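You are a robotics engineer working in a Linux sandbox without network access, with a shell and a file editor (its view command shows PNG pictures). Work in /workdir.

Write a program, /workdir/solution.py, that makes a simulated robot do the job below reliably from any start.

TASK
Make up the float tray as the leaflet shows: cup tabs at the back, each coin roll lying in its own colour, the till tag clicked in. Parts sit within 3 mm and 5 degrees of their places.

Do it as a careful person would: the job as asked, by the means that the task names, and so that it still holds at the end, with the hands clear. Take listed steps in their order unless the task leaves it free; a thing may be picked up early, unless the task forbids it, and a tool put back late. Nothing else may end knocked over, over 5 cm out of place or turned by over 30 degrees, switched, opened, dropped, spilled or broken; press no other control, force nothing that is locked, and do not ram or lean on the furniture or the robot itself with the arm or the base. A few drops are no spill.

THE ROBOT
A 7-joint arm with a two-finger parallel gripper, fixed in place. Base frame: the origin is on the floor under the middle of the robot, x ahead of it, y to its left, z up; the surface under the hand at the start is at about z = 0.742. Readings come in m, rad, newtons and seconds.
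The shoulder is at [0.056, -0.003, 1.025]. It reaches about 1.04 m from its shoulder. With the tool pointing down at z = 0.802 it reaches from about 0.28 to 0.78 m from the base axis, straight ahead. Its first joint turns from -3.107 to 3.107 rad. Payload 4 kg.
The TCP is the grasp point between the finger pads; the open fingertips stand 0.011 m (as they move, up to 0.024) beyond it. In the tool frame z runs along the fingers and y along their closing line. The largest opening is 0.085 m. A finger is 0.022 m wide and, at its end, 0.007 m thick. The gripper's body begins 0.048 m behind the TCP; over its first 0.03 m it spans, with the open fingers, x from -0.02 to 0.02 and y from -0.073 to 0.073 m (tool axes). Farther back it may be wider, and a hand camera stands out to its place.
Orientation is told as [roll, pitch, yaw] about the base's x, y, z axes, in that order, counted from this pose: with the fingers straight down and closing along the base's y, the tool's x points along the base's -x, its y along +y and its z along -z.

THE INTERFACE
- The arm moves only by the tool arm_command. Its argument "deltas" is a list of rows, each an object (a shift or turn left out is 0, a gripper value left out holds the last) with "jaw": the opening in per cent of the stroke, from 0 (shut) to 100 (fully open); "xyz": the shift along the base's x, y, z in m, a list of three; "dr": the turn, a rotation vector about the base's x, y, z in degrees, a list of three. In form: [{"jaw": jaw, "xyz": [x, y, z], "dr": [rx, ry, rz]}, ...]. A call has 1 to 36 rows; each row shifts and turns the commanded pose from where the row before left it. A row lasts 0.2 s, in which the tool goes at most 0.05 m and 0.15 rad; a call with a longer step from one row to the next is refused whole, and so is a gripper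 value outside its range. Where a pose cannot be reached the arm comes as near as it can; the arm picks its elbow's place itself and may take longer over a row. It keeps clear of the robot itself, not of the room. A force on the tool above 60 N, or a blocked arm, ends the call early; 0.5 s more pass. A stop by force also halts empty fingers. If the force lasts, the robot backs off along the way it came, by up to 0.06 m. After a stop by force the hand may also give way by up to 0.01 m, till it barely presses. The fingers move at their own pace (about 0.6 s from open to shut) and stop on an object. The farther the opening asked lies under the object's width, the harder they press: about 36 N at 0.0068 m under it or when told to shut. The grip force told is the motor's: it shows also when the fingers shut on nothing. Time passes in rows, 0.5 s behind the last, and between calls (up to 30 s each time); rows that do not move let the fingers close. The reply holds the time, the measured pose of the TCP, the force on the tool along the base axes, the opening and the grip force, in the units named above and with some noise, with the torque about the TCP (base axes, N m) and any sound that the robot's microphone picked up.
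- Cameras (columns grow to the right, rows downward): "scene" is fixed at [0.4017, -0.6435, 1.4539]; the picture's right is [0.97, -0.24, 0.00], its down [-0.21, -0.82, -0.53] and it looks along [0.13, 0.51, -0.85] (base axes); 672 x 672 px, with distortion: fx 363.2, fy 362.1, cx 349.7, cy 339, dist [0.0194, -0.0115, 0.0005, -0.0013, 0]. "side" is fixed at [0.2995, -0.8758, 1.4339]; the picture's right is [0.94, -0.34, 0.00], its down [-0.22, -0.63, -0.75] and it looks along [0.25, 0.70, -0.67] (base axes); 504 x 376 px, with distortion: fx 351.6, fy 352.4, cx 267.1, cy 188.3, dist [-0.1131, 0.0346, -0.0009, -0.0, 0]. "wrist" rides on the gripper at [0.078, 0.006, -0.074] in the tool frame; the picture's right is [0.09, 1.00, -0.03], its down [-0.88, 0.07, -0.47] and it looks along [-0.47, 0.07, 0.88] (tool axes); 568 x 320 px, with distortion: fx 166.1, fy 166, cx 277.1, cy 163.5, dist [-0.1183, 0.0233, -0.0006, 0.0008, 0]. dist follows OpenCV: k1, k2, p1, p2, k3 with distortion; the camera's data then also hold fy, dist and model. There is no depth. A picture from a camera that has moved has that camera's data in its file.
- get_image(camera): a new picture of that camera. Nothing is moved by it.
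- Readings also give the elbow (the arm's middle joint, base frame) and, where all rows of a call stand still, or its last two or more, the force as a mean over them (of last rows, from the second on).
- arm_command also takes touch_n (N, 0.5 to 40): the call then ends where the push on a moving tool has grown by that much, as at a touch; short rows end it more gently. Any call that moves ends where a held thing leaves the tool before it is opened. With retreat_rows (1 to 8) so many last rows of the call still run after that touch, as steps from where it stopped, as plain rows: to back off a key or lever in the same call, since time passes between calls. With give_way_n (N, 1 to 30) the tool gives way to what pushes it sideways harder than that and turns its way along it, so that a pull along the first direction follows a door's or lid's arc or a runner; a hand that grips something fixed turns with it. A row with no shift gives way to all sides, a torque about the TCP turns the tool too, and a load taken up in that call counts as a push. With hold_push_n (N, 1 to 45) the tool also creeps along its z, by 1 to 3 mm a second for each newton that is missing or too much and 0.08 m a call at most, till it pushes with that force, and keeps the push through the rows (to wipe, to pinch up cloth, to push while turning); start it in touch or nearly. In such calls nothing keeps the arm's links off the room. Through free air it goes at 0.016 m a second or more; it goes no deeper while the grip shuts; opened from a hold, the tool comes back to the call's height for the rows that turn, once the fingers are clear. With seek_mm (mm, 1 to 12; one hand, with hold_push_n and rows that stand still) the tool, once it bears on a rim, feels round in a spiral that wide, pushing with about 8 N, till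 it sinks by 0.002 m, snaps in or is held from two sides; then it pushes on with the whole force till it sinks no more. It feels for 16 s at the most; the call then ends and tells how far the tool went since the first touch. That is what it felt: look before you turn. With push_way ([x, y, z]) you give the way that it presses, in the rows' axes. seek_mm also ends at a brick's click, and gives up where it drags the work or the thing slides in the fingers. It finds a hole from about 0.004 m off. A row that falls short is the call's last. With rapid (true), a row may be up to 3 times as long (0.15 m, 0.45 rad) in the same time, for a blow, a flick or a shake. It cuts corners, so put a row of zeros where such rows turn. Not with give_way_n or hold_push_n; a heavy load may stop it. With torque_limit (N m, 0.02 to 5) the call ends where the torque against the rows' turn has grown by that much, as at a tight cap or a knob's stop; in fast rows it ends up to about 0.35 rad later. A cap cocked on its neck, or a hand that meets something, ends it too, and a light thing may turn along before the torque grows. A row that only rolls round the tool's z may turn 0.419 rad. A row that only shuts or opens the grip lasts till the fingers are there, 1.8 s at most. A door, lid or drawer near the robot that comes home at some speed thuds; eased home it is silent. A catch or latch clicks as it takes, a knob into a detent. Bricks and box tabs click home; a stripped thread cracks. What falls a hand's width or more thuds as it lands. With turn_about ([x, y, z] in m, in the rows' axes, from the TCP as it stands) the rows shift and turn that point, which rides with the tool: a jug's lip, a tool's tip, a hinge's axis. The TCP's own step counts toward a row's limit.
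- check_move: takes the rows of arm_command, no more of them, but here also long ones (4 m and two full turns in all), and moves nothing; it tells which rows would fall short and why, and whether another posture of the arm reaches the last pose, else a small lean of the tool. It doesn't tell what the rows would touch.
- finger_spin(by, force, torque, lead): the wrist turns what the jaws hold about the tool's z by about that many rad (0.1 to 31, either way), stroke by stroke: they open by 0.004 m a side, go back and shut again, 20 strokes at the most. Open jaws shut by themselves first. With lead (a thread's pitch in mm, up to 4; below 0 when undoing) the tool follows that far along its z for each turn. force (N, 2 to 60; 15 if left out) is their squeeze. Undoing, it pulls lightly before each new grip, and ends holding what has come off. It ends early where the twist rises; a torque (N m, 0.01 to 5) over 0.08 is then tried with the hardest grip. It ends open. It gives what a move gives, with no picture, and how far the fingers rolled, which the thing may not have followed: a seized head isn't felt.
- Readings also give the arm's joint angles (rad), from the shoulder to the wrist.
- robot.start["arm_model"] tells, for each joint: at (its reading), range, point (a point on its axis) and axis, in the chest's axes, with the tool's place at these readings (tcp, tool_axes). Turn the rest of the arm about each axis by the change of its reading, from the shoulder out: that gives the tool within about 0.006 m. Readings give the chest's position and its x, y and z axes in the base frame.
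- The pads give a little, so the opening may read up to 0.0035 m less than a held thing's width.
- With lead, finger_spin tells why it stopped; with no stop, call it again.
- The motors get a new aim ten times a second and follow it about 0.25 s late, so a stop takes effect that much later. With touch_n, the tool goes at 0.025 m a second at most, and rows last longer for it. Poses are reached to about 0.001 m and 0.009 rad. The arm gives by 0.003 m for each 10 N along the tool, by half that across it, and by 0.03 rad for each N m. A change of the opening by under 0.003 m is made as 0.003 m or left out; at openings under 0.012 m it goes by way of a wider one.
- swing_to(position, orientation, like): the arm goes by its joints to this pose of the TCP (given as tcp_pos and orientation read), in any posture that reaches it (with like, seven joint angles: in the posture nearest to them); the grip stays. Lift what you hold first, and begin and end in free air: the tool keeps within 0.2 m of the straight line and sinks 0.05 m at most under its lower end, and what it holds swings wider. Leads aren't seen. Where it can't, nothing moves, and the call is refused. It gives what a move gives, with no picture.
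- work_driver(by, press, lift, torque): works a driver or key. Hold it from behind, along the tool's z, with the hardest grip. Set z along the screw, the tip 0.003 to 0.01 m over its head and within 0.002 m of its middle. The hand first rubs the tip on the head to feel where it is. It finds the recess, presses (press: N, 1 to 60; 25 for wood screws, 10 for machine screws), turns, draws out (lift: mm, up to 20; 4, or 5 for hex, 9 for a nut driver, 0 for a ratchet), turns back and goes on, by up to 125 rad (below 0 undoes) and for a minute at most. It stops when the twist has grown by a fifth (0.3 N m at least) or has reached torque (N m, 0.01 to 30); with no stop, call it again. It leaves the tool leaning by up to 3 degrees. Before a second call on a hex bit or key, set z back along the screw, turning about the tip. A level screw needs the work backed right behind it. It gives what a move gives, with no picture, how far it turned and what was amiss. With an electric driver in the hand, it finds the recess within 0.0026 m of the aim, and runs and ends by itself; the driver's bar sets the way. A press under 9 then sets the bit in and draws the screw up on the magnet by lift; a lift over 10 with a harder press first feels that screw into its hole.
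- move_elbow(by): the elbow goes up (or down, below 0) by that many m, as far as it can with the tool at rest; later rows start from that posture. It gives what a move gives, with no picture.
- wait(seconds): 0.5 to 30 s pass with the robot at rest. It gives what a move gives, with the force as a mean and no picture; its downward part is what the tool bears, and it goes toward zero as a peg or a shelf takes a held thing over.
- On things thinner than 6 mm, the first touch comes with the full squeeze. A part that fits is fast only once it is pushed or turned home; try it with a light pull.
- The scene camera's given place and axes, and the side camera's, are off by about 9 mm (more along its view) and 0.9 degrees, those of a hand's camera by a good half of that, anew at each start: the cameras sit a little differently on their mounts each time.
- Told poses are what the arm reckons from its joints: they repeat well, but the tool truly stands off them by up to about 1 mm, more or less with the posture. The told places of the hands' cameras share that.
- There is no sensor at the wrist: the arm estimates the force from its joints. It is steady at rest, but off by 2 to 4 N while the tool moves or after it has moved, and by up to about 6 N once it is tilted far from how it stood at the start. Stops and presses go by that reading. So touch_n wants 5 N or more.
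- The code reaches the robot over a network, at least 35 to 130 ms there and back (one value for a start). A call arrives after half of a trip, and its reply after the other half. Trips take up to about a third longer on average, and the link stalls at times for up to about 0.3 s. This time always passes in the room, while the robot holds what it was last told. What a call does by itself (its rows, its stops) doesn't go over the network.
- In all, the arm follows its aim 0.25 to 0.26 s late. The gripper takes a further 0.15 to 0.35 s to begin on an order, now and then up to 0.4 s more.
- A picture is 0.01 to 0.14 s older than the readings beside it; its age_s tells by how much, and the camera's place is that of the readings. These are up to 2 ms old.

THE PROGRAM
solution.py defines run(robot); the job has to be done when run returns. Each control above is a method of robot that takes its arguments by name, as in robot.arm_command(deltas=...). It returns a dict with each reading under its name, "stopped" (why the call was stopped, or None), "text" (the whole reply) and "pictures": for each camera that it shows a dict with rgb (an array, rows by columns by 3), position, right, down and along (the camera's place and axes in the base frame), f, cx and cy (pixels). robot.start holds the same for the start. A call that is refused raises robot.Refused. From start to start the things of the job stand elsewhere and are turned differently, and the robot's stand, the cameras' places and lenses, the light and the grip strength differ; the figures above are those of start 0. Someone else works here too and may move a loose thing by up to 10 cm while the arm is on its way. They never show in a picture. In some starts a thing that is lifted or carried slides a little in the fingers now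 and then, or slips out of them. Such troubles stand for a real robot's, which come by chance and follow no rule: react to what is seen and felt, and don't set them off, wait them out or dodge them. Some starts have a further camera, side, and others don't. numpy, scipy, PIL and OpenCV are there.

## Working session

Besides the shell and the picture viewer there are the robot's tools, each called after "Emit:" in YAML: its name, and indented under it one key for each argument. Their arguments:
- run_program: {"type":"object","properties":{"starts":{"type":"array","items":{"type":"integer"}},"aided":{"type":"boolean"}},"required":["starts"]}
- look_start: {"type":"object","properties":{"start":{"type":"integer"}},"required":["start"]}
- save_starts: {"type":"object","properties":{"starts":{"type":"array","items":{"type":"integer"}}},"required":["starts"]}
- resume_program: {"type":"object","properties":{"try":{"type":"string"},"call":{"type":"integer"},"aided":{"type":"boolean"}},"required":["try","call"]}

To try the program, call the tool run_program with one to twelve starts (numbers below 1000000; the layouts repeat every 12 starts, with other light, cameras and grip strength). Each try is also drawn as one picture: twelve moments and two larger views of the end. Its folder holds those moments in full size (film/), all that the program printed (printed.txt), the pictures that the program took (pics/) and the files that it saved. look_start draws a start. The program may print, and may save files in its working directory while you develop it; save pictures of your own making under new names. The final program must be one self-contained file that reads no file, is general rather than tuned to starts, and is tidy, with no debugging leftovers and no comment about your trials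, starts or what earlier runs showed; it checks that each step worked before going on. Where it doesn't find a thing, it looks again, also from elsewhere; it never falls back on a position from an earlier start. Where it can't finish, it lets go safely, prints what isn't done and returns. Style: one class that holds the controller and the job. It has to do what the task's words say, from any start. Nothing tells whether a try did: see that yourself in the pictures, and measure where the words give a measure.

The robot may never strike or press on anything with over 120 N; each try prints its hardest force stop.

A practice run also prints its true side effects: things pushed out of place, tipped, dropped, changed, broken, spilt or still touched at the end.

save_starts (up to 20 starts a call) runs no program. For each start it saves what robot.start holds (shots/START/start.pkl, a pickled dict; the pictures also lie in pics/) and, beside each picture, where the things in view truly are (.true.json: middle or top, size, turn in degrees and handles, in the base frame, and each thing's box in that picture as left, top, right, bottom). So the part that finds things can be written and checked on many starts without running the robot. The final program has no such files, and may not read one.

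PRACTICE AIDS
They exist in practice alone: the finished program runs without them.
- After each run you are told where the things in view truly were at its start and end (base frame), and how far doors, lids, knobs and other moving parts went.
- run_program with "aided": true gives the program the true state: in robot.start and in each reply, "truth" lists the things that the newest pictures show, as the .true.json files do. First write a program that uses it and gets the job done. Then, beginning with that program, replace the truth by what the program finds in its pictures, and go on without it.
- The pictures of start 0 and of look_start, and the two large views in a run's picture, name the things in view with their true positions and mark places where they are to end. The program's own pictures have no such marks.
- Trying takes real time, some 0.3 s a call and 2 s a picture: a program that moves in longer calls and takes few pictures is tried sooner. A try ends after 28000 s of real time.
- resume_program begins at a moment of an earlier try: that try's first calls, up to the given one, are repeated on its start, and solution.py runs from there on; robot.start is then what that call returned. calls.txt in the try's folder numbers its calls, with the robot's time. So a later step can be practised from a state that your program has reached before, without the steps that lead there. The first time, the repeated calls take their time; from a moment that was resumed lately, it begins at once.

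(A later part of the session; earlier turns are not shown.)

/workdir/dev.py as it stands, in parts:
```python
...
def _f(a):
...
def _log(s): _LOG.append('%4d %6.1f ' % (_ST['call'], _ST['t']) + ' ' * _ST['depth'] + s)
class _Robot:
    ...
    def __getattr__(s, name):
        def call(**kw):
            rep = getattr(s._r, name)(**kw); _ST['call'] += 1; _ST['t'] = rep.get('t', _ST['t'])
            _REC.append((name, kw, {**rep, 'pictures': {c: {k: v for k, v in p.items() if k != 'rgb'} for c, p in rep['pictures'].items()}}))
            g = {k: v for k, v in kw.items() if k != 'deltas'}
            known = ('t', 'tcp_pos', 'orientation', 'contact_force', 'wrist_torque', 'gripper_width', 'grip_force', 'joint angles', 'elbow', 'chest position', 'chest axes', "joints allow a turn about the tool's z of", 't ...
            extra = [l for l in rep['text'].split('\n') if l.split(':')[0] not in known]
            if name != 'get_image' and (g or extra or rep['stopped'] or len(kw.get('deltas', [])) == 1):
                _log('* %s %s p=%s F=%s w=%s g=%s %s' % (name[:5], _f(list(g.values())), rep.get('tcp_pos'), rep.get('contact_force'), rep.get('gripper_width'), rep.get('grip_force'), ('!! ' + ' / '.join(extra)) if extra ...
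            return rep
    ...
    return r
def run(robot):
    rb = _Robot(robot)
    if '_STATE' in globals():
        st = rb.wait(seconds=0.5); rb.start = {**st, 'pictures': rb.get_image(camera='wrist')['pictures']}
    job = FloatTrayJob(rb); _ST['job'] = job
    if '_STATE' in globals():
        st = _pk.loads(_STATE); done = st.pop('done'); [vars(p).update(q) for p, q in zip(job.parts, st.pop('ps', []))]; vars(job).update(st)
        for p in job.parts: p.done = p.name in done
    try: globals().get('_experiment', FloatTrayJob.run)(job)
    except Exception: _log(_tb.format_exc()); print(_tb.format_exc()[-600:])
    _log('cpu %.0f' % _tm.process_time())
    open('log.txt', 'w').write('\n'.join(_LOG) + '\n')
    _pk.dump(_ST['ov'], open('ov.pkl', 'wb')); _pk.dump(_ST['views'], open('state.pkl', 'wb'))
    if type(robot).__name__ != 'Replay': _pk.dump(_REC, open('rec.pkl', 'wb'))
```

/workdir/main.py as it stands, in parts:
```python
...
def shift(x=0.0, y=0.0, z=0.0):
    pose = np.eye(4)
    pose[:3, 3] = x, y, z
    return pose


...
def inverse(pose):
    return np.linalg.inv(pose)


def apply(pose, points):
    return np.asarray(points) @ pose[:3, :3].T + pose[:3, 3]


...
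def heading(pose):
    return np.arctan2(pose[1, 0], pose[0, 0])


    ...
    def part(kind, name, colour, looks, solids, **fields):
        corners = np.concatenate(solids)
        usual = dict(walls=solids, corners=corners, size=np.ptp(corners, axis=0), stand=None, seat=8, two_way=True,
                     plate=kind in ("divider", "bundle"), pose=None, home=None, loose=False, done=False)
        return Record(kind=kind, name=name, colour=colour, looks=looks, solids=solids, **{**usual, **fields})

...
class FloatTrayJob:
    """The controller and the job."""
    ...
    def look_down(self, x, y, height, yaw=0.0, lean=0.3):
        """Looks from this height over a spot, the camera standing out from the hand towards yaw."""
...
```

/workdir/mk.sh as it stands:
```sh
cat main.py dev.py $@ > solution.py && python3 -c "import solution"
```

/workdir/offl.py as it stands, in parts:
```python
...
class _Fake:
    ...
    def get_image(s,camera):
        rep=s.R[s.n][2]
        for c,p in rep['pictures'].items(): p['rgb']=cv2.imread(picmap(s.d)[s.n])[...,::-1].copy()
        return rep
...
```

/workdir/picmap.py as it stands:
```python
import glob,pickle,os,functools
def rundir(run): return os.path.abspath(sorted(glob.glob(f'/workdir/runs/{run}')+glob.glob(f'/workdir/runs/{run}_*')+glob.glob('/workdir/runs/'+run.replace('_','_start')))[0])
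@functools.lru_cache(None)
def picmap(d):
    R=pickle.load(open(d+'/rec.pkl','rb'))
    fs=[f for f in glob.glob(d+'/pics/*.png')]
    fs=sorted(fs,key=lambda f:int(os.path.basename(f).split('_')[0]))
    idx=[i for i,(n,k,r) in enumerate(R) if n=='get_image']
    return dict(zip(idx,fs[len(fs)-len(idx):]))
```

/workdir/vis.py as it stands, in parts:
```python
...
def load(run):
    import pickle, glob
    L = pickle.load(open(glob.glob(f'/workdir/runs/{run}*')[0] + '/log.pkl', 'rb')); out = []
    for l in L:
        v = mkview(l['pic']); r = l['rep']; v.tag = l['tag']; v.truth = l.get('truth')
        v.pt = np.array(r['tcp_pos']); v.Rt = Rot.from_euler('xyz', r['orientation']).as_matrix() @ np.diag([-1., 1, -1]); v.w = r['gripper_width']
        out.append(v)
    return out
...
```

```bash
cd /workdir && cat tab.py; cat brief.sh; cat ex2.py; ls runs | tail -8; ls runs/013_start2; python3 tab.py 013_12 013_2
```

```text
# per-part table of a run
import sys,re,numpy as np
from picmap import rundir
def nums(s): return [float(x) for x in re.findall(r'-?\d+\.?\d*(?:e-?\d+)?',s)]
for run in sys.argv[1:]:
    print('==',run); L=open(rundir(run)+'/log.txt').read().split('\n'); cur=''
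    for i,l in enumerate(L):
        if ' check_hold(' in l and 'align' in L[i-1]:
            x=nums(L[i-1].split('x=')[1]); cur+=' H%s[%.1f %.1f %.1f p%.0f s%.2f]'%(l.split()[0],x[0],x[1],x[2],x[4],x[-2])
        if 'measure_divider' in l: cur+=' end%.1f'%nums(l.split('DBG')[1])[0]
        if 'tray_shift' in l and 'align' in L[i-1]:
            x=nums(L[i-1].split('x=')[1]); cur+=' T%.2f/%d'%(x[-2],x[-1])
        if 'lower_in' in l: cur+=' sh'+'/'.join('%.1f'%(x*1000) for x in nums(l.split('->')[1]))
        for k,v in (('pick\\(.*False','PICKFAIL'),('inspect.*-> None','?'),('centre_roll','NUDGE'),('refind','REFIND'),('place\\(.*False','LOST'),('survey','SURVEY'),('out of reach','REACH')):
            if re.search(k,l): cur+=' '+v+l.split()[0]
        if 'heard' in l: cur+=' '+l.split('heard:')[1][:12]
        if ' see_seat(' in l and 'DBG' in l:
            x=nums(l.split('DBG')[1]); cur+=' S%s[%.1f %.1f y%.1f s%.2f]'%(l.split()[0],x[0],x[1],x[5],x[6])
        if ' fit(' in l: print(l.split('fit(')[1].split(')')[0].replace(' ','')[:9].ljust(9),cur.replace('0.','.')); cur=''
#!/bin/sh
# brief.sh rundir [pattern]: condensed log
grep -E "${2:-arm_c.*stopped|sound|seated|pick\(.*None|follow_tray.*False|-> None|-> False|Trace|Error}" $1/log.txt | grep -vE "survey\(\)|take_posture" | sed -e 's/!! mean force: [^]]*\]//' -e 's/the force on the tool changed.*got/TOUCH/' -e 's/  */ /g' -e 's/|-\?0.0 -\?0.0 /|/g' | cut -c1-${W:-170}


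_RNG = np.random.default_rng()
def _inject(job):
    rb = job.robot; plain = rb.__getattr__('arm_command'); job.slip_in = None
    def arm_command(**kw):
        rows = kw['deltas']
        if job.slip_in is not None and job.carrying is not None and 'xyz' in rows[0]:
            if job.slip_in < len(rows):
                k = job.slip_in; job.slip_in = None
                rows = [dict(r) for r in rows[:k + 3]]; rows[k]['jaw'] = min(100, (job.reply['gripper_width'] + 0.011) / 0.00085)
                _log('INJECT SLIP'); plain(deltas=rows); plain(deltas=[{'xyz': [0, 0, 0.02]}] * 2)
                r = plain(deltas=[{'jaw': 0}]); r['stopped'] = 'left the tool'; return r
            job.slip_in -= len(rows)
        return plain(**kw)
    rb.__dict__['arm_command'] = arm_command
def _ring(job, x, y):
    return [job.look_down(x + dx, y + dy, h, 0, lean) for dx, dy, h, lean in [(0, 0, .30, .3), (.01, .15, .24, .3), (-.13, 0, .22, .65), (.01, -.15, .24, .3), (.11, 0, .25, 0)]]
def _experiment(job):
    _inject(job); job.take_posture(); job.calibrate(); job.survey()
    e = [job.look_down(0.33, -0.40, 0.28, -0.8), job.look_down(0.43, -0.36, 0.24, -0.8)]
    _log('EDGE ' + _f(e))
    P = job.parts; drops = []
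    for group, n in ((P[:7], 1), (P[7:13], 1), (P[13:19], 2), (P[19:], 1)):
        if group[0].kind in ('cup', 'roll'): job.survey()
        which = _RNG.choice(len(group), n, replace=False)
        for i, part in enumerate(group):
            found = job.find(part)
            if not found: continue
            part.home = found[0]
            if i not in which:
                part.done = bool(job.pick(part, *found) and job.place(part))
                if part.kind == 'divider': job.emptied.append(found[0])
                continue
            if job.pick(part, *found):
                job.slip_in = int(_RNG.integers(5, 27)); job.place(part); job.slip_in = None
                at = job.tool @ part.held
                vs = _ring(job, *at[:2, 3])
                _log('DROP %s at %s views %s' % (part.name, _f(at), _f(vs)))
                drops.append(dict(name=part.name, at=at, views=[v.n for v in vs], done=[p.name for p in P if p.done], overview=[v.n for v in job.overview]))
            if group[0].kind == 'divider': break
    _pk.dump(drops, open('drops.pkl', 'wb'))
012_start12
012_start6
012_start7
012_start9
013_start12
013_start2
013_start6
013_start9
calls.txt
film
film.png
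log.txt
ov.pkl
pics
printed.txt
rec.pkl
solution.py
state.pkl
== 013_12
divider1   SURVEY28 end-2.4 H43[-.2 .1 .0 p-0 s.88] T.83/190 sh.3 T.86/205 S51[-.0 .1 y.1 s.83]
divider2   end2.4 H66[-.1 .1 .0 p-0 s.90] T.82/179 sh.5 T.85/207 S74[-.0 .5 y-.0 s.83]
divider3   end.1 H88[-.1 .1 .0 p0 s.84] T.89/171 sh.3 T.82/186 S96[-.0 1.0 y.1 s.88]
tealbundl  T.83/158 H111[.6 .3 .1 p-1 s.72] T.74/153 sh.2 T.83/191 S120[-.5 1.3 y.1 s.58]
brownbund  H133[.4 .3 .2 p-4 s.73] T.61/129 sh.1 T.83/186 S142[.4 1.0 y.1 s.67]
violetbun  H155[.3 .3 .8 p10 s.77] T.81/146 sh.4 T.84/189 S163[-1.1 -.1 y-.2 s.57]
pinkbundl  H175[.1 .4 .7 p10 s.75] T.79/135 sh-.4 T.83/171 S183[-.3 .2 y.5 s.46]
purplecup  T.87/135 REACH188 SURVEY198 REACH211 H214[-1.0 -.1 .1 p1 s.78] T.49/53 sh.4 T.72/118 S222[.0 .6 y-.3 s.64]
redcup     H236[-1.2 .1 -.2 p-3 s.67] T.65/88 sh.2 T.65/83 S244[-.8 1.9 y-.1 s.75] H252[-1.6 .1 .2 p-4 s.74] T.70/101 sh.0 T.61/80 S261[-.6 1.3 y-.0 s.72]
yellowcup  H275[-.4 -.1 .5 p2 s.68] T.56/58 sh.3 T.64/77 S284[-.3 1.5 y-.4 s.73]
greencup   H300[-1.2 .1 -.7 p-5 s.60] T.82/54 sh-.1 T.71/89 S308[-1.1 .3 y.4 s.74]
bluecup    H322[-1.2 -.0 .1 p-6 s.83] T.84/47 sh.1 T.82/73 S330[-.5 .6 y.1 s.75]
orangecup  H344[-.2 .1 -.2 p-1 s.78] T.67/26 sh.0 T.67/58 S353[-.6 1.2 y.3 s.71]
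purplerol  T.78/45 SURVEY367 T.84/69 sh-.9 T.75/52 S390[1.8 -1.0 y.3 s.72] T.74/31 S400[1.5 -1.9 y.2 s.89] T.80/57 S405[1.6 -1.7 y-.5 s.66] T.78/31 S414[.3 -1.0 y.7 s.71]
redroll    T.82/86 sh-.4 T.60/33 S437[-.5 2.2 y1.8 s.74] T.68/38 S446[.6 -1.4 y.9 s.62]
yellowrol  T.72/76 sh-.6 T.80/60 S470[1.0 1.7 y-1.1 s.74] T.80/55 S479[.9 4.0 y-1.5 s.81] T.72/52 S489[1.4 -1.5 y.4 s.76] T.79/60 S499[1.3 -1.2 y-.7 s.71]
greenroll  T.48/31 sh.3 T.75/72 S522[.6 1.9 y-.0 s.68] T.73/62 S532[.1 -1.8 y.7 s.59]
blueroll   T.84/26 sh.7 T.84/58 S556[1.3 -2.8 y.5 s.71] T.86/61 S566[.7 -.7 y-1.1 s.75]
orangerol  T.91/49 sh.1 T.85/60 S590[.5 -1.8 y-1.5 s.73] T.81/55 S599[.4 -.6 y.0 s.69]
tilltag    T.81/46 REACH610 SURVEY614 PICKFAIL618 H633[-.4 .0 -.0 p-0 s.88] T.84/42  snap / stop sh.1
== 013_2
divider1   SURVEY28 end-1.5 H43[-.3 .4 .0 p-0 s.46] T.53/79 sh.1 T.67/163 S51[-.0 -.4 y-.0 s.88]
divider2   end8.0 H66[-.0 .5 -.0 p0 s.63] T.45/64 sh.3 T.64/150 S75[-.0 -.3 y.0 s.90]
divider3   end-2.5 H90[-.2 .6 -.0 p0 s.51] T.44/55 sh.2 T.66/147 S99[-.0 -.3 y-.2 s.83]
tealbundl  T.75/147 H115[.7 .3 .1 p-9 s.64] T.55/116 sh.6 T.62/144 S123[1.0 1.4 y-.4 s.58]
brownbund  H135[.4 .3 .6 p-11 s.76] T.52/110 sh.2 T.64/143 S143[.6 -.0 y-.4 s.59]
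violetbun  H157[-.3 .6 1.3 p-30 s.84] T.63/115 sh1.6 T.67/151 S165[1.9 .8 y-.3 s.50] H174[-.1 .3 1.4 p-18 s.79] T.65/123 sh-.2 T.66/150 S182[1.0 -.2 y.2 s.61]
pinkbundl  H194[.0 .5 1.3 p-7 s.62] T.67/112 sh.3 T.74/143 S202[.1 .8 y-.2 s.41]
purplecup  T.84/137 SURVEY216 REACH230 H233[.4 -.1 .2 p-10 s.61] T.68/73 sh.3 T.82/133 S242[-.7 .3 y-.3 s.75]
redcup     H256[.3 .1 .2 p-8 s.77] T.62/93 sh.5 T.52/67 S265[-.2 -.2 y-.6 s.67]
yellowcup  PICKFAIL272 SURVEY287 H302[.6 .0 .3 p-18 s.74] T.42/39 sh.6 T.69/90 S310[.1 .1 y-.4 s.72]
greencup   H325[.1 .4 6.1 p-4 s.64] T.88/60 sh.5 T.82/101 S333[-.7 .2 y-.5 s.81]
bluecup    H350[.2 .1 -.2 p-19 s.64] T.70/47 sh.2 T.79/65 S359[-.7 -.1 y.1 s.81]
orangecup  H409[.9 .1 .6 p-7 s.75] T.84/32 sh-.0 T.59/40 S417[-.5 .6 y.2 s.76]
purplerol  T.85/50 SURVEY431 T.69/57 sh.2 T.79/67 S456[1.9 -1.1 y.2 s.67] T.85/58 S465[1.7 -1.3 y.5 s.76] T.67/53 S475[1.8 -1.3 y-1.0 s.78] T.73/37 S485[1.6 -1.4 y.2 s.68] T.86/42 S495[1.2 -.8 y.2 s.71]
redroll    PICKFAIL498 T.70/72 sh-.2 T.71/40 S522[.1 -.9 y-.2 s.69]
yellowrol  T.69/74 sh-.3 T.80/59 S547[-.6 1.0 y-.2 s.74]
greenroll  T.88/22 sh.0 T.85/51 S570[.4 -.7 y.0 s.77]
blueroll   T.93/13 sh1.1 T.89/51 S594[.5 1.7 y-1.8 s.72] T.88/52 S603[.7 1.3 y-1.0 s.76]
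orangerol  T.82/9 T.93/40 REFIND620 sh.5 T.79/41 S630[-.4 1.7 y-2.2 s.67]
tilltag    T.92/58 REACH639 SURVEY645 H660[-.6 .1 -.0 p0 s.82] T.89/70 sh.2  snap
```

```bash
cd /workdir && cat runs/013_start2/printed.txt | tail -30 | cut -c1-400; ls runs/013_start2/film; ls runs/013_start2/pics | tail -5; tail -3 runs/013_start2/calls.txt | cut -c1-300
```

```text
The float tray is made up.
00_0s.png
01_38s.png
02_89s.png
03_129s.png
04_183s.png
05_257s.png
06_403s.png
07_568s.png
08_745s.png
09_875s.png
10_1024s.png
11_1146s.png
707_wrist.png
716_wrist.json
716_wrist.png
727_wrist.json
727_wrist.png
668 1143.4 s arm_command
669 1145.6 s arm_command
670 1145.7 s get_image
```

```bash
cd /workdir && ls shots/2 shots/2/pics; python3 -c "
import json,glob
f=sorted(glob.glob('shots/2/**/*scene.true.json',recursive=True))[0]
d=json.load(open(f)); print(type(d)); 
for e in (d if isinstance(d,list) else d.items()): print(e)
" | cut -c1-260; cat picmap.py; cat mo.py
```

```text
shots/2:
pics
start.pkl

shots/2/pics:
000_scene.json
000_scene.png
000_scene.true.json
000_side.json
000_side.png
000_side.true.json
000_wrist.json
000_wrist.png
000_wrist.true.json
<class 'dict'>
('time_s', 0.0)
('things', [{'name': 'float tray', 'centre': [0.57, -0.156, 0.76], 'size': [0.324, 0.194, 0.048], 'yaw': -105.0, 'tilt': 0, 'foot_top_z': [0.736, 0.784], 'box': [363, 228, 455, 341]}, {'name': 'two pound coin cup', 'centre': [0.705, 0.178, 0.762], 'size': [0.0
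import glob,pickle,os,functools
def rundir(run): return os.path.abspath(sorted(glob.glob(f'/workdir/runs/{run}')+glob.glob(f'/workdir/runs/{run}_*')+glob.glob('/workdir/runs/'+run.replace('_','_start')))[0])
@functools.lru_cache(None)
def picmap(d):
    R=pickle.load(open(d+'/rec.pkl','rb'))
    fs=[f for f in glob.glob(d+'/pics/*.png')]
    fs=sorted(fs,key=lambda f:int(os.path.basename(f).split('_')[0]))
    idx=[i for i,(n,k,r) in enumerate(R) if n=='get_image']
    return dict(zip(idx,fs[len(fs)-len(idx):]))
# mo.py cols scale run:n,n,n run:n ... ; env CROP, RAW
import sys,cv2,numpy as np,pickle,os
from picmap import *
cols,sc=int(sys.argv[1]),float(sys.argv[2]); ims=[]
if os.path.exists('v/m.png'): os.remove('v/m.png')
for a in sys.argv[3:]:
  run,ns=a.split(':'); d=rundir(run)
  f=os.environ.get('OV',d+'/ov.pkl');O=pickle.load(open(f,'rb')) if os.path.exists(f) and not os.environ.get('RAW') else {}
  for n in ns.split(','):
    n=min(picmap(d),key=lambda k:abs(k-int(n)+.1))
    im=cv2.resize(cv2.imread(picmap(d)[n]),None,fx=sc,fy=sc,interpolation=cv2.INTER_CUBIC)
    im=(255*(im/255.)**0.8).astype(np.uint8)
    for a,b in O.get(n,{}).values():
        for p in np.clip(a,-999,999): cv2.circle(im,tuple(np.round(((p+.5)*sc-.5)*4).astype(int).tolist()),3,(0,255,255),-1,cv2.LINE_AA,2)
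    if os.environ.get('CROP'):
        x0,y0,x1,y1=[int(int(k)*sc) for k in os.environ['CROP'].split(',')];im=np.ascontiguousarray(im[y0:y1,x0:x1])
    if ims and im.shape!=ims[0].shape: im=cv2.resize(im,ims[0].shape[1::-1])
    cv2.putText(im,f'{run}:{n}',(5,16),0,0.5,(0,0,255),2); ims.append(im)
while len(ims)%cols: ims.append(ims[0]*0)
cv2.imwrite('v/m.png',np.vstack([np.hstack(ims[i:i+cols]) for i in range(0,len(ims),cols)]))
```

```bash
cd /workdir && python3 -c "
import json,glob
f=sorted(glob.glob('shots/2/**/*scene.true.json',recursive=True))[0]
d=json.load(open(f))
for e in d['things']: print(e['name'],e['centre'],e['size'],e['yaw'],e.get('tilt'))
"
```

```text
float tray [0.57, -0.156, 0.76] [0.324, 0.194, 0.048] -105.0 0
two pound coin cup [0.705, 0.178, 0.762] [0.061, 0.082, 0.053] -97.0 0
two pound coin roll [0.789, 0.119, 0.76] [0.03, 0.03, 0.053] -102.0 90
one pound coin cup [0.662, 0.058, 0.762] [0.061, 0.082, 0.053] -114.0 0
one pound coin roll [0.761, -0.021, 0.756] [0.025, 0.025, 0.06] -102.0 90
fifty pence coin cup [0.557, 0.077, 0.762] [0.061, 0.082, 0.053] -116.0 0
fifty pence coin roll [0.809, 0.212, 0.759] [0.029, 0.029, 0.057] -102.0 90
twenty pence coin cup [0.536, 0.289, 0.762] [0.061, 0.082, 0.053] -76.0 0
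twenty pence coin roll [0.78, 0.073, 0.755] [0.023, 0.023, 0.054] -102.0 90
ten pence coin cup [0.694, 0.275, 0.762] [0.061, 0.082, 0.053] -95.0 0
ten pence coin roll [0.799, 0.166, 0.757] [0.026, 0.026, 0.059] -102.0 90
two pence coin cup [0.468, 0.116, 0.762] [0.061, 0.082, 0.053] -117.0 0
two pence coin roll [0.77, 0.026, 0.758] [0.028, 0.028, 0.054] -102.0 90
five pound note bundle [0.476, -0.505, 0.779] [0.134, 0.015, 0.069] -16.0 0
ten pound note bundle [0.517, -0.361, 0.781] [0.141, 0.015, 0.074] -16.0 0
twenty pound note bundle [0.455, -0.577, 0.783] [0.148, 0.015, 0.078] -16.0 0
```

```bash
cd /workdir && cat > ex3.py <<'EOF'


def _inject(job):
    rb = job.robot; plain = rb.__getattr__('arm_command'); job.slip_in = None
    def arm_command(**kw):
        rows = kw['deltas']
        if job.slip_in is not None and job.carrying is not None and 'xyz' in rows[0] and 'hold_push_n' not in kw:
            if job.slip_in < len(rows):
                k = job.slip_in; job.slip_in = None
                rows = [dict(r) for r in rows[:k + 3]]; rows[k]['jaw'] = min(100, max(0.0135, job.reply['gripper_width'] + 0.007) / 0.00085)
                _log('INJECT SLIP ' + job.carrying.name); plain(**{**kw, 'deltas': rows}); plain(deltas=[{'xyz': [0, 0, 0.015]}] * 2)
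                r = plain(deltas=[{'jaw': 0}]); r['stopped'] = 'left the tool'; return r
            job.slip_in -= len(rows)
        return plain(**kw)
    rb.__dict__['arm_command'] = arm_command
def _experiment(job):
    _inject(job)
    rng = np.random.default_rng(int(job.lens.f[0] * 1000) + _SEED)
    chosen = {}
    for kind, n in _KINDS.items():
        group = [p for p in job.parts if p.kind == kind]
        for i in rng.choice(len(group), int(n) + (rng.random() < n % 1), replace=False): chosen[group[i].name] = int(rng.integers(*_ROWS))
    _log('CHOSEN %s' % chosen)
    place = job.place
    def placing(part):
        job.slip_in = chosen.pop(part.name, None)
        try: return place(part)
        finally: job.slip_in = None
    job.place = placing
    FloatTrayJob.run(job)
EOF
python3 - <<'EOF'
s=open('dev.py').read()
s=s.replace("""            g = {k: v for k, v in kw.items() if k != 'deltas'}
""","""            g = {k: v for k, v in kw.items() if k != 'deltas'}
            tr = rep.get('truth')
            if tr: _ST.setdefault('truth', {}).update({e['name']: e for e in (tr['things'] if isinstance(tr, dict) and 'things' in tr else tr)})
""")
s=s.replace("""    _log('cpu %.0f'""","""    try: _audit(job)
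    except Exception: _log(_tb.format_exc())
    _log('cpu %.0f'""")
s=s.replace("""def run(robot):
    rb = _Robot""","""_NAMES = dict(purple='two pound', red='one pound', yellow='fifty pence', green='twenty pence', blue='ten pence', orange='two pence', teal='five pound note', brown='ten pound note', violet='twenty pound note', pink='gift')
def _audit(job):
    if 'truth' not in _ST or type(job.robot._r).__name__ == 'Replay': return
    _ST['truth'] = {}
    job.robot.get_image(camera='scene'); job.look_down(*apply(job.tray, [0.03, -0.16, 0])[:2], 0.16, heading(job.tray), 0.0)
    T = _ST['truth']; tray = job.tray.copy(); tray[:2, 3] = T['float tray']['centre'][:2]; tray = tray @ shift(x=7.5 * job.unit); out = []
    for p in job.parts:
        if p.colour:
            e = [v for k, v in T.items() if k.startswith(_NAMES[p.colour]) and p.kind in k]
            if e:
                d = (apply(inverse(tray), e[0]['centre']) - (np.array(p.goal) + [0, 0, p.size[2] / 2]) * job.unit) * 1000
                y = (e[0]['yaw'] - np.degrees(heading(tray)) + 45) % 90 - 45
                out.append('%s%s %.1f %.1f %.0f y%.0f%s' % (p.colour[:3], p.kind[0].upper(), *d, y, ' !!!' if np.hypot(*d[:2]) > 2.9 or abs(y) > 4 or abs(d[2]) > 3 else ''))
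    _log('AUDIT tray off %s | ' % _f((tray - job.tray)[:2, 3] * 1000) + ' | '.join(out))
def run(robot):
    rb = _Robot""")
open('dev.py','w').write(s)
EOF
echo "_SEED=1; _KINDS=dict(divider=0.5,bundle=0.5,cup=1,roll=1,tag=0.5); _ROWS=(2,34)" > cfg.py
sh mk.sh ex3.py cfg.py
```

```text
(no output)
```

Emit:
run_program:
  starts: [0,1,3,4,5,8]
  aided: true

```text
start 0: the program ran to its end; ended at 1085 s after 650 calls; force stops 0; side effects: none; picture: runs/014_start0/film.png
truly, at the start (base frame, m): float tray middle [0.55, -0.121, 0.765], turned -111.0 degrees; two pound coin cup middle [0.704, 0.3, 0.767], turned 92.0 degrees; two pound coin roll middle [0.774, 0.026, 0.765], turned -100.0 degrees; one pound coin cup middle [0.485, 0.114, 0.767], turned -83.0 degrees; one pound coin roll middle [0.764, -0.021, 0.762], turned -100.0 degrees; fifty pence coin cup middle [0.677, 0.089, 0.767], turned 86.0 degrees; fifty pence coin roll middle [0.805, 0.215, 0.764], turned 80.0 degrees; twenty pence coin cup middle [0.691, 0.171, 0.767], turned -91.0 degrees; twenty pence coin roll middle [0.781, 0.074, 0.761], turned 80.0 degrees; ten pence coin cup middle [0.47, 0.209, 0.767], turned -71.0 degrees; ten pence coin roll middle [0.797, 0.167, 0.762], turned -100.0 degrees; two pence coin cup middle [0.531, 0.343, 0.767], turned -113.0 degrees; two pence coin roll middle [0.79, 0.12, 0.763], turned -100.0 degrees; five pound note bundle middle [0.425, -0.487, 0.783], turned -11.0 degrees; ten pound note bundle middle [0.452, -0.346, 0.785], turned -11.0 degrees; twenty pound note bundle middle [0.412, -0.557, 0.787], turned -11.0 degrees
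truly, at the end (base frame, m): float tray middle [0.55, -0.121, 0.765], turned -111.0 degrees; two pound coin cup middle [0.641, -0.025, 0.773], turned -111.0 degrees; two pound coin roll middle [0.641, -0.024, 0.766], turned -112.0 degrees; one pound coin cup middle [0.618, -0.084, 0.773], turned -111.0 degrees; one pound coin roll middle [0.618, -0.084, 0.763], turned -111.0 degrees; fifty pence coin cup middle [0.595, -0.143, 0.773], turned -112.0 degrees; fifty pence coin roll middle [0.595, -0.145, 0.765], turned 71.0 degrees; twenty pence coin cup middle [0.562, 0.005, 0.773], turned -111.0 degrees; twenty pence coin roll middle [0.562, 0.005, 0.762], turned 69.0 degrees; ten pence coin cup middle [0.54, -0.053, 0.773], turned -111.0 degrees; ten pence coin roll middle [0.539, -0.052, 0.764], turned -110.0 degrees; two pence coin cup middle [0.516, -0.113, 0.773], turned -111.0 degrees; two pence coin roll middle [0.516, -0.115, 0.764], turned -114.0 degrees; five pound note bundle middle [0.539, -0.172, 0.78], turned -21.0 degrees; ten pound note bundle middle [0.529, -0.198, 0.782], turned -21.0 degrees; twenty pound note bundle middle [0.519, -0.226, 0.784], turned -21.0 degrees
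The float tray is made up.

start 1: the program ran to its end; ended at 1152 s after 699 calls; force stops 0; side effects: none; picture: runs/014_start1/film.png
truly, at the start (base frame, m): float tray middle [0.527, -0.038, 0.757], turned -100.0 degrees; two pound coin cup middle [0.368, 0.407, 0.759], turned -80.0 degrees; two pound coin roll middle [0.69, 0.385, 0.757], turned 91.0 degrees; one pound coin cup middle [0.588, 0.156, 0.759], turned 91.0 degrees; one pound coin roll middle [0.7, 0.143, 0.755], turned -89.0 degrees; fifty pence coin cup middle [0.457, 0.176, 0.759], turned 112.0 degrees; fifty pence coin roll middle [0.691, 0.288, 0.757], turned 91.0 degrees; twenty pence coin cup middle [0.363, 0.301, 0.759], turned 91.0 degrees; twenty pence coin roll middle [0.692, 0.239, 0.754], turned 91.0 degrees; ten pence coin cup middle [0.56, 0.324, 0.759], turned -92.0 degrees; ten pence coin roll middle [0.691, 0.336, 0.755], turned 91.0 degrees; two pence coin cup middle [0.592, 0.412, 0.759], turned 96.0 degrees; two pence coin roll middle [0.693, 0.192, 0.756], turned 91.0 degrees; five pound note bundle middle [0.506, -0.364, 0.775], turned -9.0 degrees; ten pound note bundle middle [0.528, -0.228, 0.777], turned -9.0 degrees; twenty pound note bundle middle [0.495, -0.432, 0.779], turned -9.0 degrees
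truly, at the end (base frame, m): float tray middle [0.527, -0.038, 0.757], turned -100.0 degrees; two pound coin cup middle [0.594, 0.069, 0.764], turned -99.0 degrees; two pound coin roll middle [0.594, 0.071, 0.757], turned 82.0 degrees; one pound coin cup middle [0.584, 0.01, 0.764], turned -100.0 degrees; one pound coin roll middle [0.583, 0.009, 0.755], turned -99.0 degrees; fifty pence coin cup middle [0.573, -0.049, 0.764], turned -100.0 degrees; fifty pence coin roll middle [0.573, -0.052, 0.757], turned 80.0 degrees; twenty pence coin cup middle [0.515, 0.083, 0.764], turned -100.0 degrees; twenty pence coin roll middle [0.515, 0.083, 0.754], turned 80.0 degrees; ten pence coin cup middle [0.504, 0.023, 0.764], turned -100.0 degrees; ten pence coin roll middle [0.505, 0.025, 0.755], turned 81.0 degrees; two pence coin cup middle [0.494, -0.037, 0.764], turned -100.0 degrees; two pence coin roll middle [0.493, -0.036, 0.756], turned 79.0 degrees; five pound note bundle middle [0.525, -0.086, 0.772], turned -10.0 degrees; ten pound note bundle middle [0.521, -0.114, 0.774], turned -10.0 degrees; twenty pound note bundle middle [0.516, -0.142, 0.776], turned -9.0 degrees
The float tray is made up.

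start 3: the program ran to its end; ended at 22623 s after 11915 calls; force stops 0; side effects: none; picture: runs/014_start3/film.png
truly, at the start (base frame, m): float tray middle [0.566, 0.005, 0.774], turned -86.0 degrees; two pound coin cup middle [0.68, 0.433, 0.776], turned 65.0 degrees; two pound coin roll middle [0.714, 0.243, 0.774], turned -83.0 degrees; one pound coin cup middle [0.45, 0.307, 0.776], turned 104.0 degrees; one pound coin roll middle [0.73, 0.104, 0.77], turned -83.0 degrees; fifty pence coin cup middle [0.587, 0.313, 0.776], turned 77.0 degrees; fifty pence coin roll middle [0.703, 0.336, 0.773], turned -83.0 degrees; twenty pence coin cup middle [0.394, 0.396, 0.776], turned -111.0 degrees; twenty pence coin roll middle [0.719, 0.197, 0.769], turned -84.0 degrees; ten pence coin cup middle [0.613, 0.221, 0.776], turned -85.0 degrees; ten pence coin roll middle [0.708, 0.29, 0.771], turned -83.0 degrees; two pence coin cup middle [0.485, 0.226, 0.776], turned 107.0 degrees; two pence coin roll middle [0.724, 0.15, 0.772], turned -83.0 degrees; five pound note bundle middle [0.474, -0.365, 0.793], turned 0.0 degrees; ten pound note bundle middle [0.474, -0.215, 0.795], turned 0.0 degrees; twenty pound note bundle middle [0.474, -0.44, 0.797], turned 0.0 degrees
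truly, at the end (base frame, m): float tray middle [0.576, 0.01, 0.774], turned -81.0 degrees; two pound coin cup middle [0.412, 0.207, 0.776], turned 30.0 degrees; two pound coin roll middle [0.714, 0.243, 0.774], turned -83.0 degrees; one pound coin cup middle [0.535, 0.41, 0.776], turned 30.0 degrees; one pound coin roll middle [0.73, 0.104, 0.77], turned -83.0 degrees; fifty pence coin cup middle [0.49, 0.353, 0.776], turned 30.0 degrees; fifty pence coin roll middle [0.703, 0.336, 0.773], turned -83.0 degrees; twenty pence coin cup middle [0.392, 0.392, 0.776], turned -120.0 degrees; twenty pence coin roll middle [0.719, 0.197, 0.769], turned -84.0 degrees; ten pence coin cup middle [0.587, 0.314, 0.776], turned -150.0 degrees; ten pence coin roll middle [0.708, 0.29, 0.771], turned -83.0 degrees; two pence coin cup middle [0.53, 0.264, 0.776], turned 30.0 degrees; two pence coin roll middle [0.724, 0.15, 0.772], turned -83.0 degrees; five pound note bundle middle [0.58, -0.047, 0.79], turned 9.0 degrees; ten pound note bundle middle [0.205, -0.476, 0.757], turned -90.0 degrees; twenty pound note bundle middle [0.597, -0.084, 0.788], turned 9.0 degrees
solution.py:1544: UserWarning: Gimbal lock detected. Setting third angle to zero since it is not possible to uniquely determine all angles.
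  _log('%s(%s) -> %s %s' % (name, ' '.join(map(_f, a)), _f(r), '' if d is None else 'DBG ' + _f(d)))
solution.py:1115: UserWarning: Gimbal lock detected. Setting third angle to zero since it is not possible to uniquely determine all angles.
  pose, score = self.recognise(part, views, hint)
solution.py:924: UserWarning: Gimbal lock detected. Setting third angle to zero since it is not possible to uniquely determine all angles.
  if part.pose is not None and self.locate(part, part.pose):
solution.py:1440: UserWarning: Gimbal lock detected. Setting third angle to zero since it is not possible to uniquely determine all angles.
  self.set_down(part, grip.rest if grip.rest is not None else self.way_back(part, source))
Not done: divider 2, teal bundle, brown bundle, violet bundle, purple cup, red cup, yellow cup, green cup, blue cup, orange cup, purple roll, red roll, yellow roll, green roll, blue roll, orange roll, till tag

start 4: the program ran to its end; ended at 1160 s after 701 calls; force stops 0; side effects: none; picture: runs/014_start4/film.png
truly, at the start (base frame, m): float tray middle [0.54, -0.043, 0.77], turned -72.0 degrees; two pound coin cup middle [0.502, 0.314, 0.772], turned -102.0 degrees; two pound coin roll middle [0.715, 0.257, 0.771], turned 93.0 degrees; one pound coin cup middle [0.6, 0.379, 0.772], turned -88.0 degrees; one pound coin roll middle [0.725, 0.114, 0.768], turned -87.0 degrees; fifty pence coin cup middle [0.475, 0.193, 0.772], turned -84.0 degrees; fifty pence coin roll middle [0.72, 0.161, 0.77], turned 93.0 degrees; twenty pence coin cup middle [0.609, 0.186, 0.772], turned -101.0 degrees; twenty pence coin roll middle [0.717, 0.208, 0.767], turned 93.0 degrees; ten pence coin cup middle [0.497, 0.403, 0.772], turned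 -122.0 degrees; ten pence coin roll middle [0.714, 0.305, 0.768], turned -87.0 degrees; two pence coin cup middle [0.632, 0.289, 0.772], turned -89.0 degrees; two pence coin roll middle [0.71, 0.353, 0.769], turned 93.0 degrees; five pound note bundle middle [0.559, -0.417, 0.788], turned 7.0 degrees; ten pound note bundle middle [0.543, -0.279, 0.79], turned 7.0 degrees; twenty pound note bundle middle [0.568, -0.486, 0.792], turned 7.0 degrees
truly, at the end (base frame, m): float tray middle [0.54, -0.043, 0.77], turned -72.0 degrees; two pound coin cup middle [0.551, 0.084, 0.777], turned -73.0 degrees; two pound coin roll middle [0.551, 0.083, 0.771], turned 107.0 degrees; one pound coin cup middle [0.569, 0.026, 0.777], turned -72.0 degrees; one pound coin roll middle [0.569, 0.026, 0.768], turned -73.0 degrees; fifty pence coin cup middle [0.588, -0.031, 0.777], turned -72.0 degrees; fifty pence coin roll middle [0.586, -0.033, 0.77], turned 106.0 degrees; twenty pence coin cup middle [0.472, 0.061, 0.777], turned -71.0 degrees; twenty pence coin roll middle [0.474, 0.059, 0.767], turned 108.0 degrees; ten pence coin cup middle [0.492, 0.0, 0.777], turned -73.0 degrees; ten pence coin roll middle [0.492, -0.004, 0.769], turned -72.0 degrees; two pence coin cup middle [0.508, -0.06, 0.777], turned -72.0 degrees; two pence coin roll middle [0.51, -0.059, 0.769], turned 109.0 degrees; five pound note bundle middle [0.563, -0.087, 0.785], turned 18.0 degrees; ten pound note bundle middle [0.571, -0.115, 0.787], turned 18.0 degrees; twenty pound note bundle middle [0.579, -0.143, 0.789], turned 17.0 degrees
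solution.py:1544: UserWarning: Gimbal lock detected. Setting third angle to zero since it is not possible to uniquely determine all angles.
  _log('%s(%s) -> %s %s' % (name, ' '.join(map(_f, a)), _f(r), '' if d is None else 'DBG ' + _f(d)))
The float tray is made up.

start 5: the program ran to its end; ended at 1006 s after 594 calls; force stops 0; side effects: none; picture: runs/014_start5/film.png
truly, at the start (base frame, m): float tray middle [0.559, -0.082, 0.771], turned -89.0 degrees; two pound coin cup middle [0.637, 0.134, 0.773], turned -93.0 degrees; two pound coin roll middle [0.783, 0.148, 0.77], turned 83.0 degrees; one pound coin cup middle [0.481, 0.179, 0.773], turned -78.0 degrees; one pound coin roll middle [0.753, -0.008, 0.767], turned -98.0 degrees; fifty pence coin cup middle [0.486, 0.373, 0.773], turned 51.0 degrees; fifty pence coin roll middle [0.795, 0.253, 0.769], turned 83.0 degrees; twenty pence coin cup middle [0.709, 0.322, 0.773], turned 55.0 degrees; twenty pence coin roll middle [0.777, 0.098, 0.766], turned 83.0 degrees; ten pence coin cup middle [0.662, 0.222, 0.773], turned -92.0 degrees; ten pence coin roll middle [0.789, 0.201, 0.768], turned -99.0 degrees; two pence coin cup middle [0.543, 0.265, 0.773], turned -120.0 degrees; two pence coin roll middle [0.77, 0.043, 0.769], turned 83.0 degrees; five pound note bundle middle [0.479, -0.476, 0.79], turned 14.0 degrees; ten pound note bundle middle [0.443, -0.33, 0.792], turned 14.0 degrees; twenty pound note bundle middle [0.498, -0.549, 0.794], turned 14.0 degrees
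truly, at the end (base frame, m): float tray middle [0.559, -0.082, 0.771], turned -89.0 degrees; two pound coin cup middle [0.61, 0.045, 0.779], turned -90.0 degrees; two pound coin roll middle [0.609, 0.046, 0.771], turned 90.0 degrees; one pound coin cup middle [0.611, -0.022, 0.779], turned -89.0 degrees; one pound coin roll middle [0.61, -0.02, 0.769], turned -90.0 degrees; fifty pence coin cup middle [0.611, -0.087, 0.779], turned -90.0 degrees; fifty pence coin roll middle [0.611, -0.087, 0.771], turned 90.0 degrees; twenty pence coin cup middle [0.522, 0.044, 0.779], turned -90.0 degrees; twenty pence coin roll middle [0.523, 0.045, 0.768], turned 88.0 degrees; ten pence coin cup middle [0.523, -0.022, 0.779], turned -90.0 degrees; ten pence coin roll middle [0.522, -0.021, 0.769], turned -90.0 degrees; two pence coin cup middle [0.523, -0.089, 0.779], turned -89.0 degrees; two pence coin roll middle [0.522, -0.088, 0.77], turned 89.0 degrees; five pound note bundle middle [0.566, -0.136, 0.787], turned 0.0 degrees; ten pound note bundle middle [0.568, -0.167, 0.789], turned 1.0 degrees; twenty pound note bundle middle [0.567, -0.199, 0.791], turned 1.0 degrees
The float tray is made up.

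start 8: the program ran to its end; ended at 1068 s after 655 calls; force stops 0; side effects: none; picture: runs/014_start8/film.png
truly, at the start (base frame, m): float tray middle [0.579, -0.014, 0.761], turned -88.0 degrees; two pound coin cup middle [0.372, 0.089, 0.763], turned -109.0 degrees; two pound coin roll middle [0.714, 0.377, 0.761], turned 90.0 degrees; one pound coin cup middle [0.39, 0.351, 0.763], turned -52.0 degrees; one pound coin roll middle [0.714, 0.267, 0.758], turned -90.0 degrees; fifty pence coin cup middle [0.574, 0.197, 0.763], turned 117.0 degrees; fifty pence coin roll middle [0.713, 0.43, 0.76], turned -90.0 degrees; twenty pence coin cup middle [0.367, 0.191, 0.763], turned -68.0 degrees; twenty pence coin roll middle [0.714, 0.322, 0.757], turned 90.0 degrees; ten pence coin cup middle [0.613, 0.304, 0.763], turned 97.0 degrees; ten pence coin roll middle [0.713, 0.484, 0.759], turned -90.0 degrees; two pence coin cup middle [0.602, 0.443, 0.763], turned -85.0 degrees; two pence coin roll middle [0.714, 0.213, 0.759], turned -90.0 degrees; five pound note bundle middle [0.455, -0.35, 0.777], turned -1.0 degrees; ten pound note bundle middle [0.457, -0.22, 0.779], turned -1.0 degrees; twenty pound note bundle middle [0.454, -0.415, 0.781], turned -1.0 degrees
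truly, at the end (base frame, m): float tray middle [0.579, -0.014, 0.761], turned -89.0 degrees; two pound coin cup middle [0.622, 0.096, 0.768], turned -89.0 degrees; two pound coin roll middle [0.621, 0.097, 0.761], turned 94.0 degrees; one pound coin cup middle [0.622, 0.039, 0.768], turned -89.0 degrees; one pound coin roll middle [0.623, 0.04, 0.759], turned -90.0 degrees; fifty pence coin cup middle [0.623, -0.016, 0.768], turned -89.0 degrees; fifty pence coin roll middle [0.622, -0.017, 0.761], turned -88.0 degrees; twenty pence coin cup middle [0.546, 0.094, 0.768], turned -89.0 degrees; twenty pence coin roll middle [0.546, 0.095, 0.758], turned 92.0 degrees; ten pence coin cup middle [0.546, 0.038, 0.768], turned -89.0 degrees; ten pence coin roll middle [0.547, 0.038, 0.759], turned -89.0 degrees; two pence coin cup middle [0.548, -0.018, 0.768], turned -88.0 degrees; two pence coin roll middle [0.547, -0.017, 0.76], turned -89.0 degrees; five pound note bundle middle [0.587, -0.06, 0.775], turned 1.0 degrees; ten pound note bundle middle [0.587, -0.087, 0.776], turned 2.0 degrees; twenty pound note bundle middle [0.588, -0.113, 0.778], turned 1.0 degrees
The float tray is made up.
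```

```bash
cd /workdir; for s in 0 1 3 4 5 8; do echo == $s; grep -E "CHOSEN|INJECT|SLIPPED in work_on|AUDIT|cpu" runs/014_start$s/log.txt | cut -c1-700 | head -12; done
```

```text
== 0
   0    0.0 CHOSEN {'divider 2': 15, 'violet bundle': 6, 'red cup': 3, 'red roll': 29}
  61  117.7    INJECT SLIP divider 2
  64  122.7   SLIPPED in work_on(divider 2 0.0017) <521.7 -211.6 864.4|0.1 0.0 -21.2>
 152  254.5    INJECT SLIP violet bundle
 155  258.1   SLIPPED in work_on(violet bundle 0.0017) <373.0 -495.2 861.5|-0.0 -0.1 -10.8>
 254  429.2    INJECT SLIP red cup
 257  433.4   SLIPPED in work_on(red cup 0.0017) <485.2 115.2 841.2|0.1 -0.1 6.4>
 462  784.7     INJECT SLIP red roll
 465  789.1   SLIPPED in work_on(red roll 0.0017) <617.7 -83.4 810.5|0.1 -0.0 -21.3>
 650 1085.3 AUDIT tray off [ 0.0911 -0.7693] | teaB 0.4 -0.4 1 y0 | broB 0.4 1.1 1 y0 | vioB 1.1 1.1 1 y0 | purC 0.7 0.3 1 y0 | redC 0.5 0.5 1 y0 | yelC 0.2 0.8 1 y-1 | greC 0.3 -0.1 1 y0 | bluC 0.6 1.4 1 y0 | oraC -0.3 0.4 1 y0 | purR 0.4 1.2 3 y-1 | redR 0.5 0.5 3 y0 | yelR 0.9 -1.1 3 y2 | greR 0.3 -0.1 3 y0 | bluR -0.7 2.0 3 y1 | oraR 0.4 -1.5 2 y-3
 650 1085.3 cpu 73
== 1
   0    0.0 CHOSEN {'violet bundle': 5, 'green cup': 26, 'red roll': 5}
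  43   88.3   SLIPPED in work_on(divider 1 0.0017) <517.8 -99.8 785.8|0.3 0.1 -9.9>
 225  370.9    INJECT SLIP violet bundle
 228  375.4   SLIPPED in work_on(violet bundle 0.0017) <494.4 -432.8 852.9|-0.3 -0.1 -9.3>
 379  637.0    INJECT SLIP green cup
 382  641.5   SLIPPED in work_on(green cup 0.0017) <429.3 169.1 832.5|0.1 -0.2 98.4>
 516  870.2    INJECT SLIP red roll
 519  874.7   SLIPPED in work_on(red roll 0.0017) <700.2 143.1 851.3|-0.2 -0.1 0.3>
 699 1152.2 AUDIT tray off [ 0.0404 -0.3945] | teaB -1.2 1.3 1 y-0 | broB -0.4 1.1 1 y-0 | vioB -0.6 1.2 1 y1 | purC 0.3 -0.0 -0 y1 | redC 0.4 1.0 -0 y-0 | yelC -0.4 1.9 -0 y-0 | greC 0.6 0.4 -0 y-0 | bluC -0.1 0.3 -0 y-0 | oraC 0.2 0.3 -0 y-0 | purR -0.0 2.0 1 y2 | redR -0.4 -0.1 2 y1 | yelR 0.1 -1.1 2 y-0 | greR 0.6 0.4 2 y-0 | bluR 0.5 2.4 1 y1 | oraR -1.0 1.1 1 y-1
 699 1152.2 cpu 76
== 3
   0    0.0 CHOSEN {'divider 2': 9, 'teal bundle': 25, 'red cup': 18, 'blue roll': 16, 'till tag': 22}
  61  124.7    INJECT SLIP divider 2
  64  129.1   SLIPPED in work_on(divider 2 0.0017) <556.6 -144.0 875.2|0.1 -0.1 3.1>
 399  699.6     INJECT SLIP teal bundle
 402  705.0   SLIPPED in work_on(teal bundle 0.0017) <577.6 -48.0 863.4|-0.2 -0.1 4.0>
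2347 4606.3    INJECT SLIP red cup
2350 4612.9   SLIPPED in work_on(red cup 0.0017) <555.9 134.1 847.7|-0.1 -0.2 79.0>
10855 20799.5    INJECT SLIP till tag
10858 20804.9   SLIPPED in work_on(till tag 0.0017) <478.7 65.6 965.9|-0.2 -0.0 8.5>
11915 22623.0 AUDIT tray off [  1.6371 -11.7517] | teaB -12.4 -3.6 1 y1 !!! | broB -446.1 -342.6 -34 y-8 !!! | vioB -1.0 18.9 -6 y1 !!! | purC -185.3 91.6 -5 y22 !!! | redC -33.9 340.8 -5 y22 !!! | yelC -86.8 357.2 -5 y22 !!! | greC -90.3 277.6 -5 y-38 !!! | bluC 91.2 238.2 -5 y22 !!! | oraC 27.5 263.3 -5 y22 !!! | purR 118.7 83.1 2 y-1 !!! | redR 114.2 9.5 0 y-1 !!! | yelR 121.5 309.3 1 y-1 !!! | greR 204.6 36.9 0 y-2 !!! | bluR 207.3 196.7 1 y-1 !!! | oraR 202.7 122.2 1 y-1 !!!
11915 22623.0 cpu 1194
== 4
   0    0.0 CHOSEN {'orange cup': 28, 'orange roll': 19, 'till tag': 18}
 345  583.3     INJECT SLIP orange cup
 348  587.6   SLIPPED in work_on(orange cup 0.0017) <509.2 -58.4 835.1|0.1 0.2 17.9>
 537  892.4    INJECT SLIP orange roll
 540  897.3   SLIPPED in work_on(orange roll 0.0017) <518.5 -3.0 861.8|0.0 -0.3 15.1>
 631 1042.7    INJECT SLIP till tag
 634 1048.2   SLIPPED in work_on(till tag 0.0017) <477.5 -104.7 869.3|-0.1 -0.2 18.8>
 701 1159.9 AUDIT tray off [0.2665 0.0825] | teaB 1.1 0.5 1 y0 | broB 0.2 -0.3 1 y0 | vioB -0.7 -0.7 1 y-1 | purC 1.2 -0.2 0 y-1 | redC 0.6 0.5 0 y0 | yelC 1.4 1.8 0 y0 | greC 0.1 2.0 0 y1 | bluC 0.5 -0.8 0 y-1 | oraC -2.5 -1.5 0 y0 !!! | purR 0.9 -1.1 3 y-1 | redR 0.6 0.5 2 y-1 | yelR -1.2 0.5 2 y-2 | greR 1.4 -0.5 2 y0 | bluR -0.7 -4.7 2 y0 !!! | oraR -0.3 -1.1 2 y1
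 701 1159.9 cpu 85
== 5
   0    0.0 CHOSEN {'pink bundle': 15, 'blue cup': 33, 'green roll': 21}
 177  311.9     INJECT SLIP pink bundle
 180  315.8   SLIPPED in work_on(pink bundle 0.0017) <569.0 -229.4 861.0|-0.2 -0.1 0.6>
 344  604.0     INJECT SLIP blue cup
 347  608.8   SLIPPED in work_on(blue cup 0.0018) <522.8 -20.8 811.6|-0.2 0.0 0.7>
 491  846.7     INJECT SLIP green roll
 494  850.0   SLIPPED in work_on(green roll 0.0017) <521.6 45.5 834.7|-0.2 0.2 0.5>
 594 1006.1 AUDIT tray off [ 0.1374 -0.0671] | teaB -1.6 -0.5 0 y-1 | broB 0.0 -0.7 0 y0 | vioB -1.3 -1.6 0 y0 | purC 0.2 -1.4 0 y-1 | redC 0.5 -1.8 0 y0 | yelC -0.2 -0.2 0 y-1 | greC 0.3 -1.5 0 y-1 | bluC 0.6 -0.9 0 y-1 | oraC -0.1 -1.2 0 y0 | purR -0.8 -0.4 1 y-1 | redR -0.5 0.2 2 y-1 | yelR -0.2 -0.2 2 y-1 | greR 1.3 -0.5 2 y-3 | bluR -0.4 0.1 2 y-1 | oraR -1.1 -0.2 2 y-2
 594 1006.1 cpu 69
== 8
   0    0.0 CHOSEN {'pink bundle': 12, 'yellow cup': 12, 'red roll': 23, 'till tag': 30}
 202  330.3    INJECT SLIP pink bundle
 205  335.3   SLIPPED in work_on(pink bundle 0.0017) <588.9 -139.9 842.4|0.1 -0.0 1.6>
 313  512.3    INJECT SLIP yellow cup
 316  516.6   SLIPPED in work_on(yellow cup 0.0017) <590.2 134.4 848.9|0.1 -0.2 -91.3>
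 482  797.2     INJECT SLIP red roll
 485  800.9   SLIPPED in work_on(red roll 0.0017) <622.2 39.9 828.3|0.0 0.0 1.0>
 624 1015.9     INJECT SLIP till tag
 627 1020.5   SLIPPED in work_on(till tag 0.0017) <500.0 36.4 797.4|0.2 -0.0 1.6>
 655 1067.5 AUDIT tray off [ 0.7341 -0.5969] | teaB 0.1 -0.3 -0 y-0 | broB -0.6 -1.0 -1 y1 | vioB -0.2 -0.4 -1 y-0 | purC 0.9 -0.4 -0 y-0 | redC -0.4 -0.4 -0 y-0 | yelC -0.6 1.6 -0 y-0 | greC 0.3 -0.6 -0 y-0 | bluC -1.0 0.4 -0 y-0 | oraC -0.3 1.3 -0 y1 | purR -0.0 0.7 0 y3 | redR 0.7 0.6 1 y-1 | yelR -1.6 0.6 1 y1 | greR 0.3 0.4 1 y1 | bluR -0.0 0.3 0 y-0 | oraR -1.3 2.3 0 y-0
 655 1067.5 cpu 66
```

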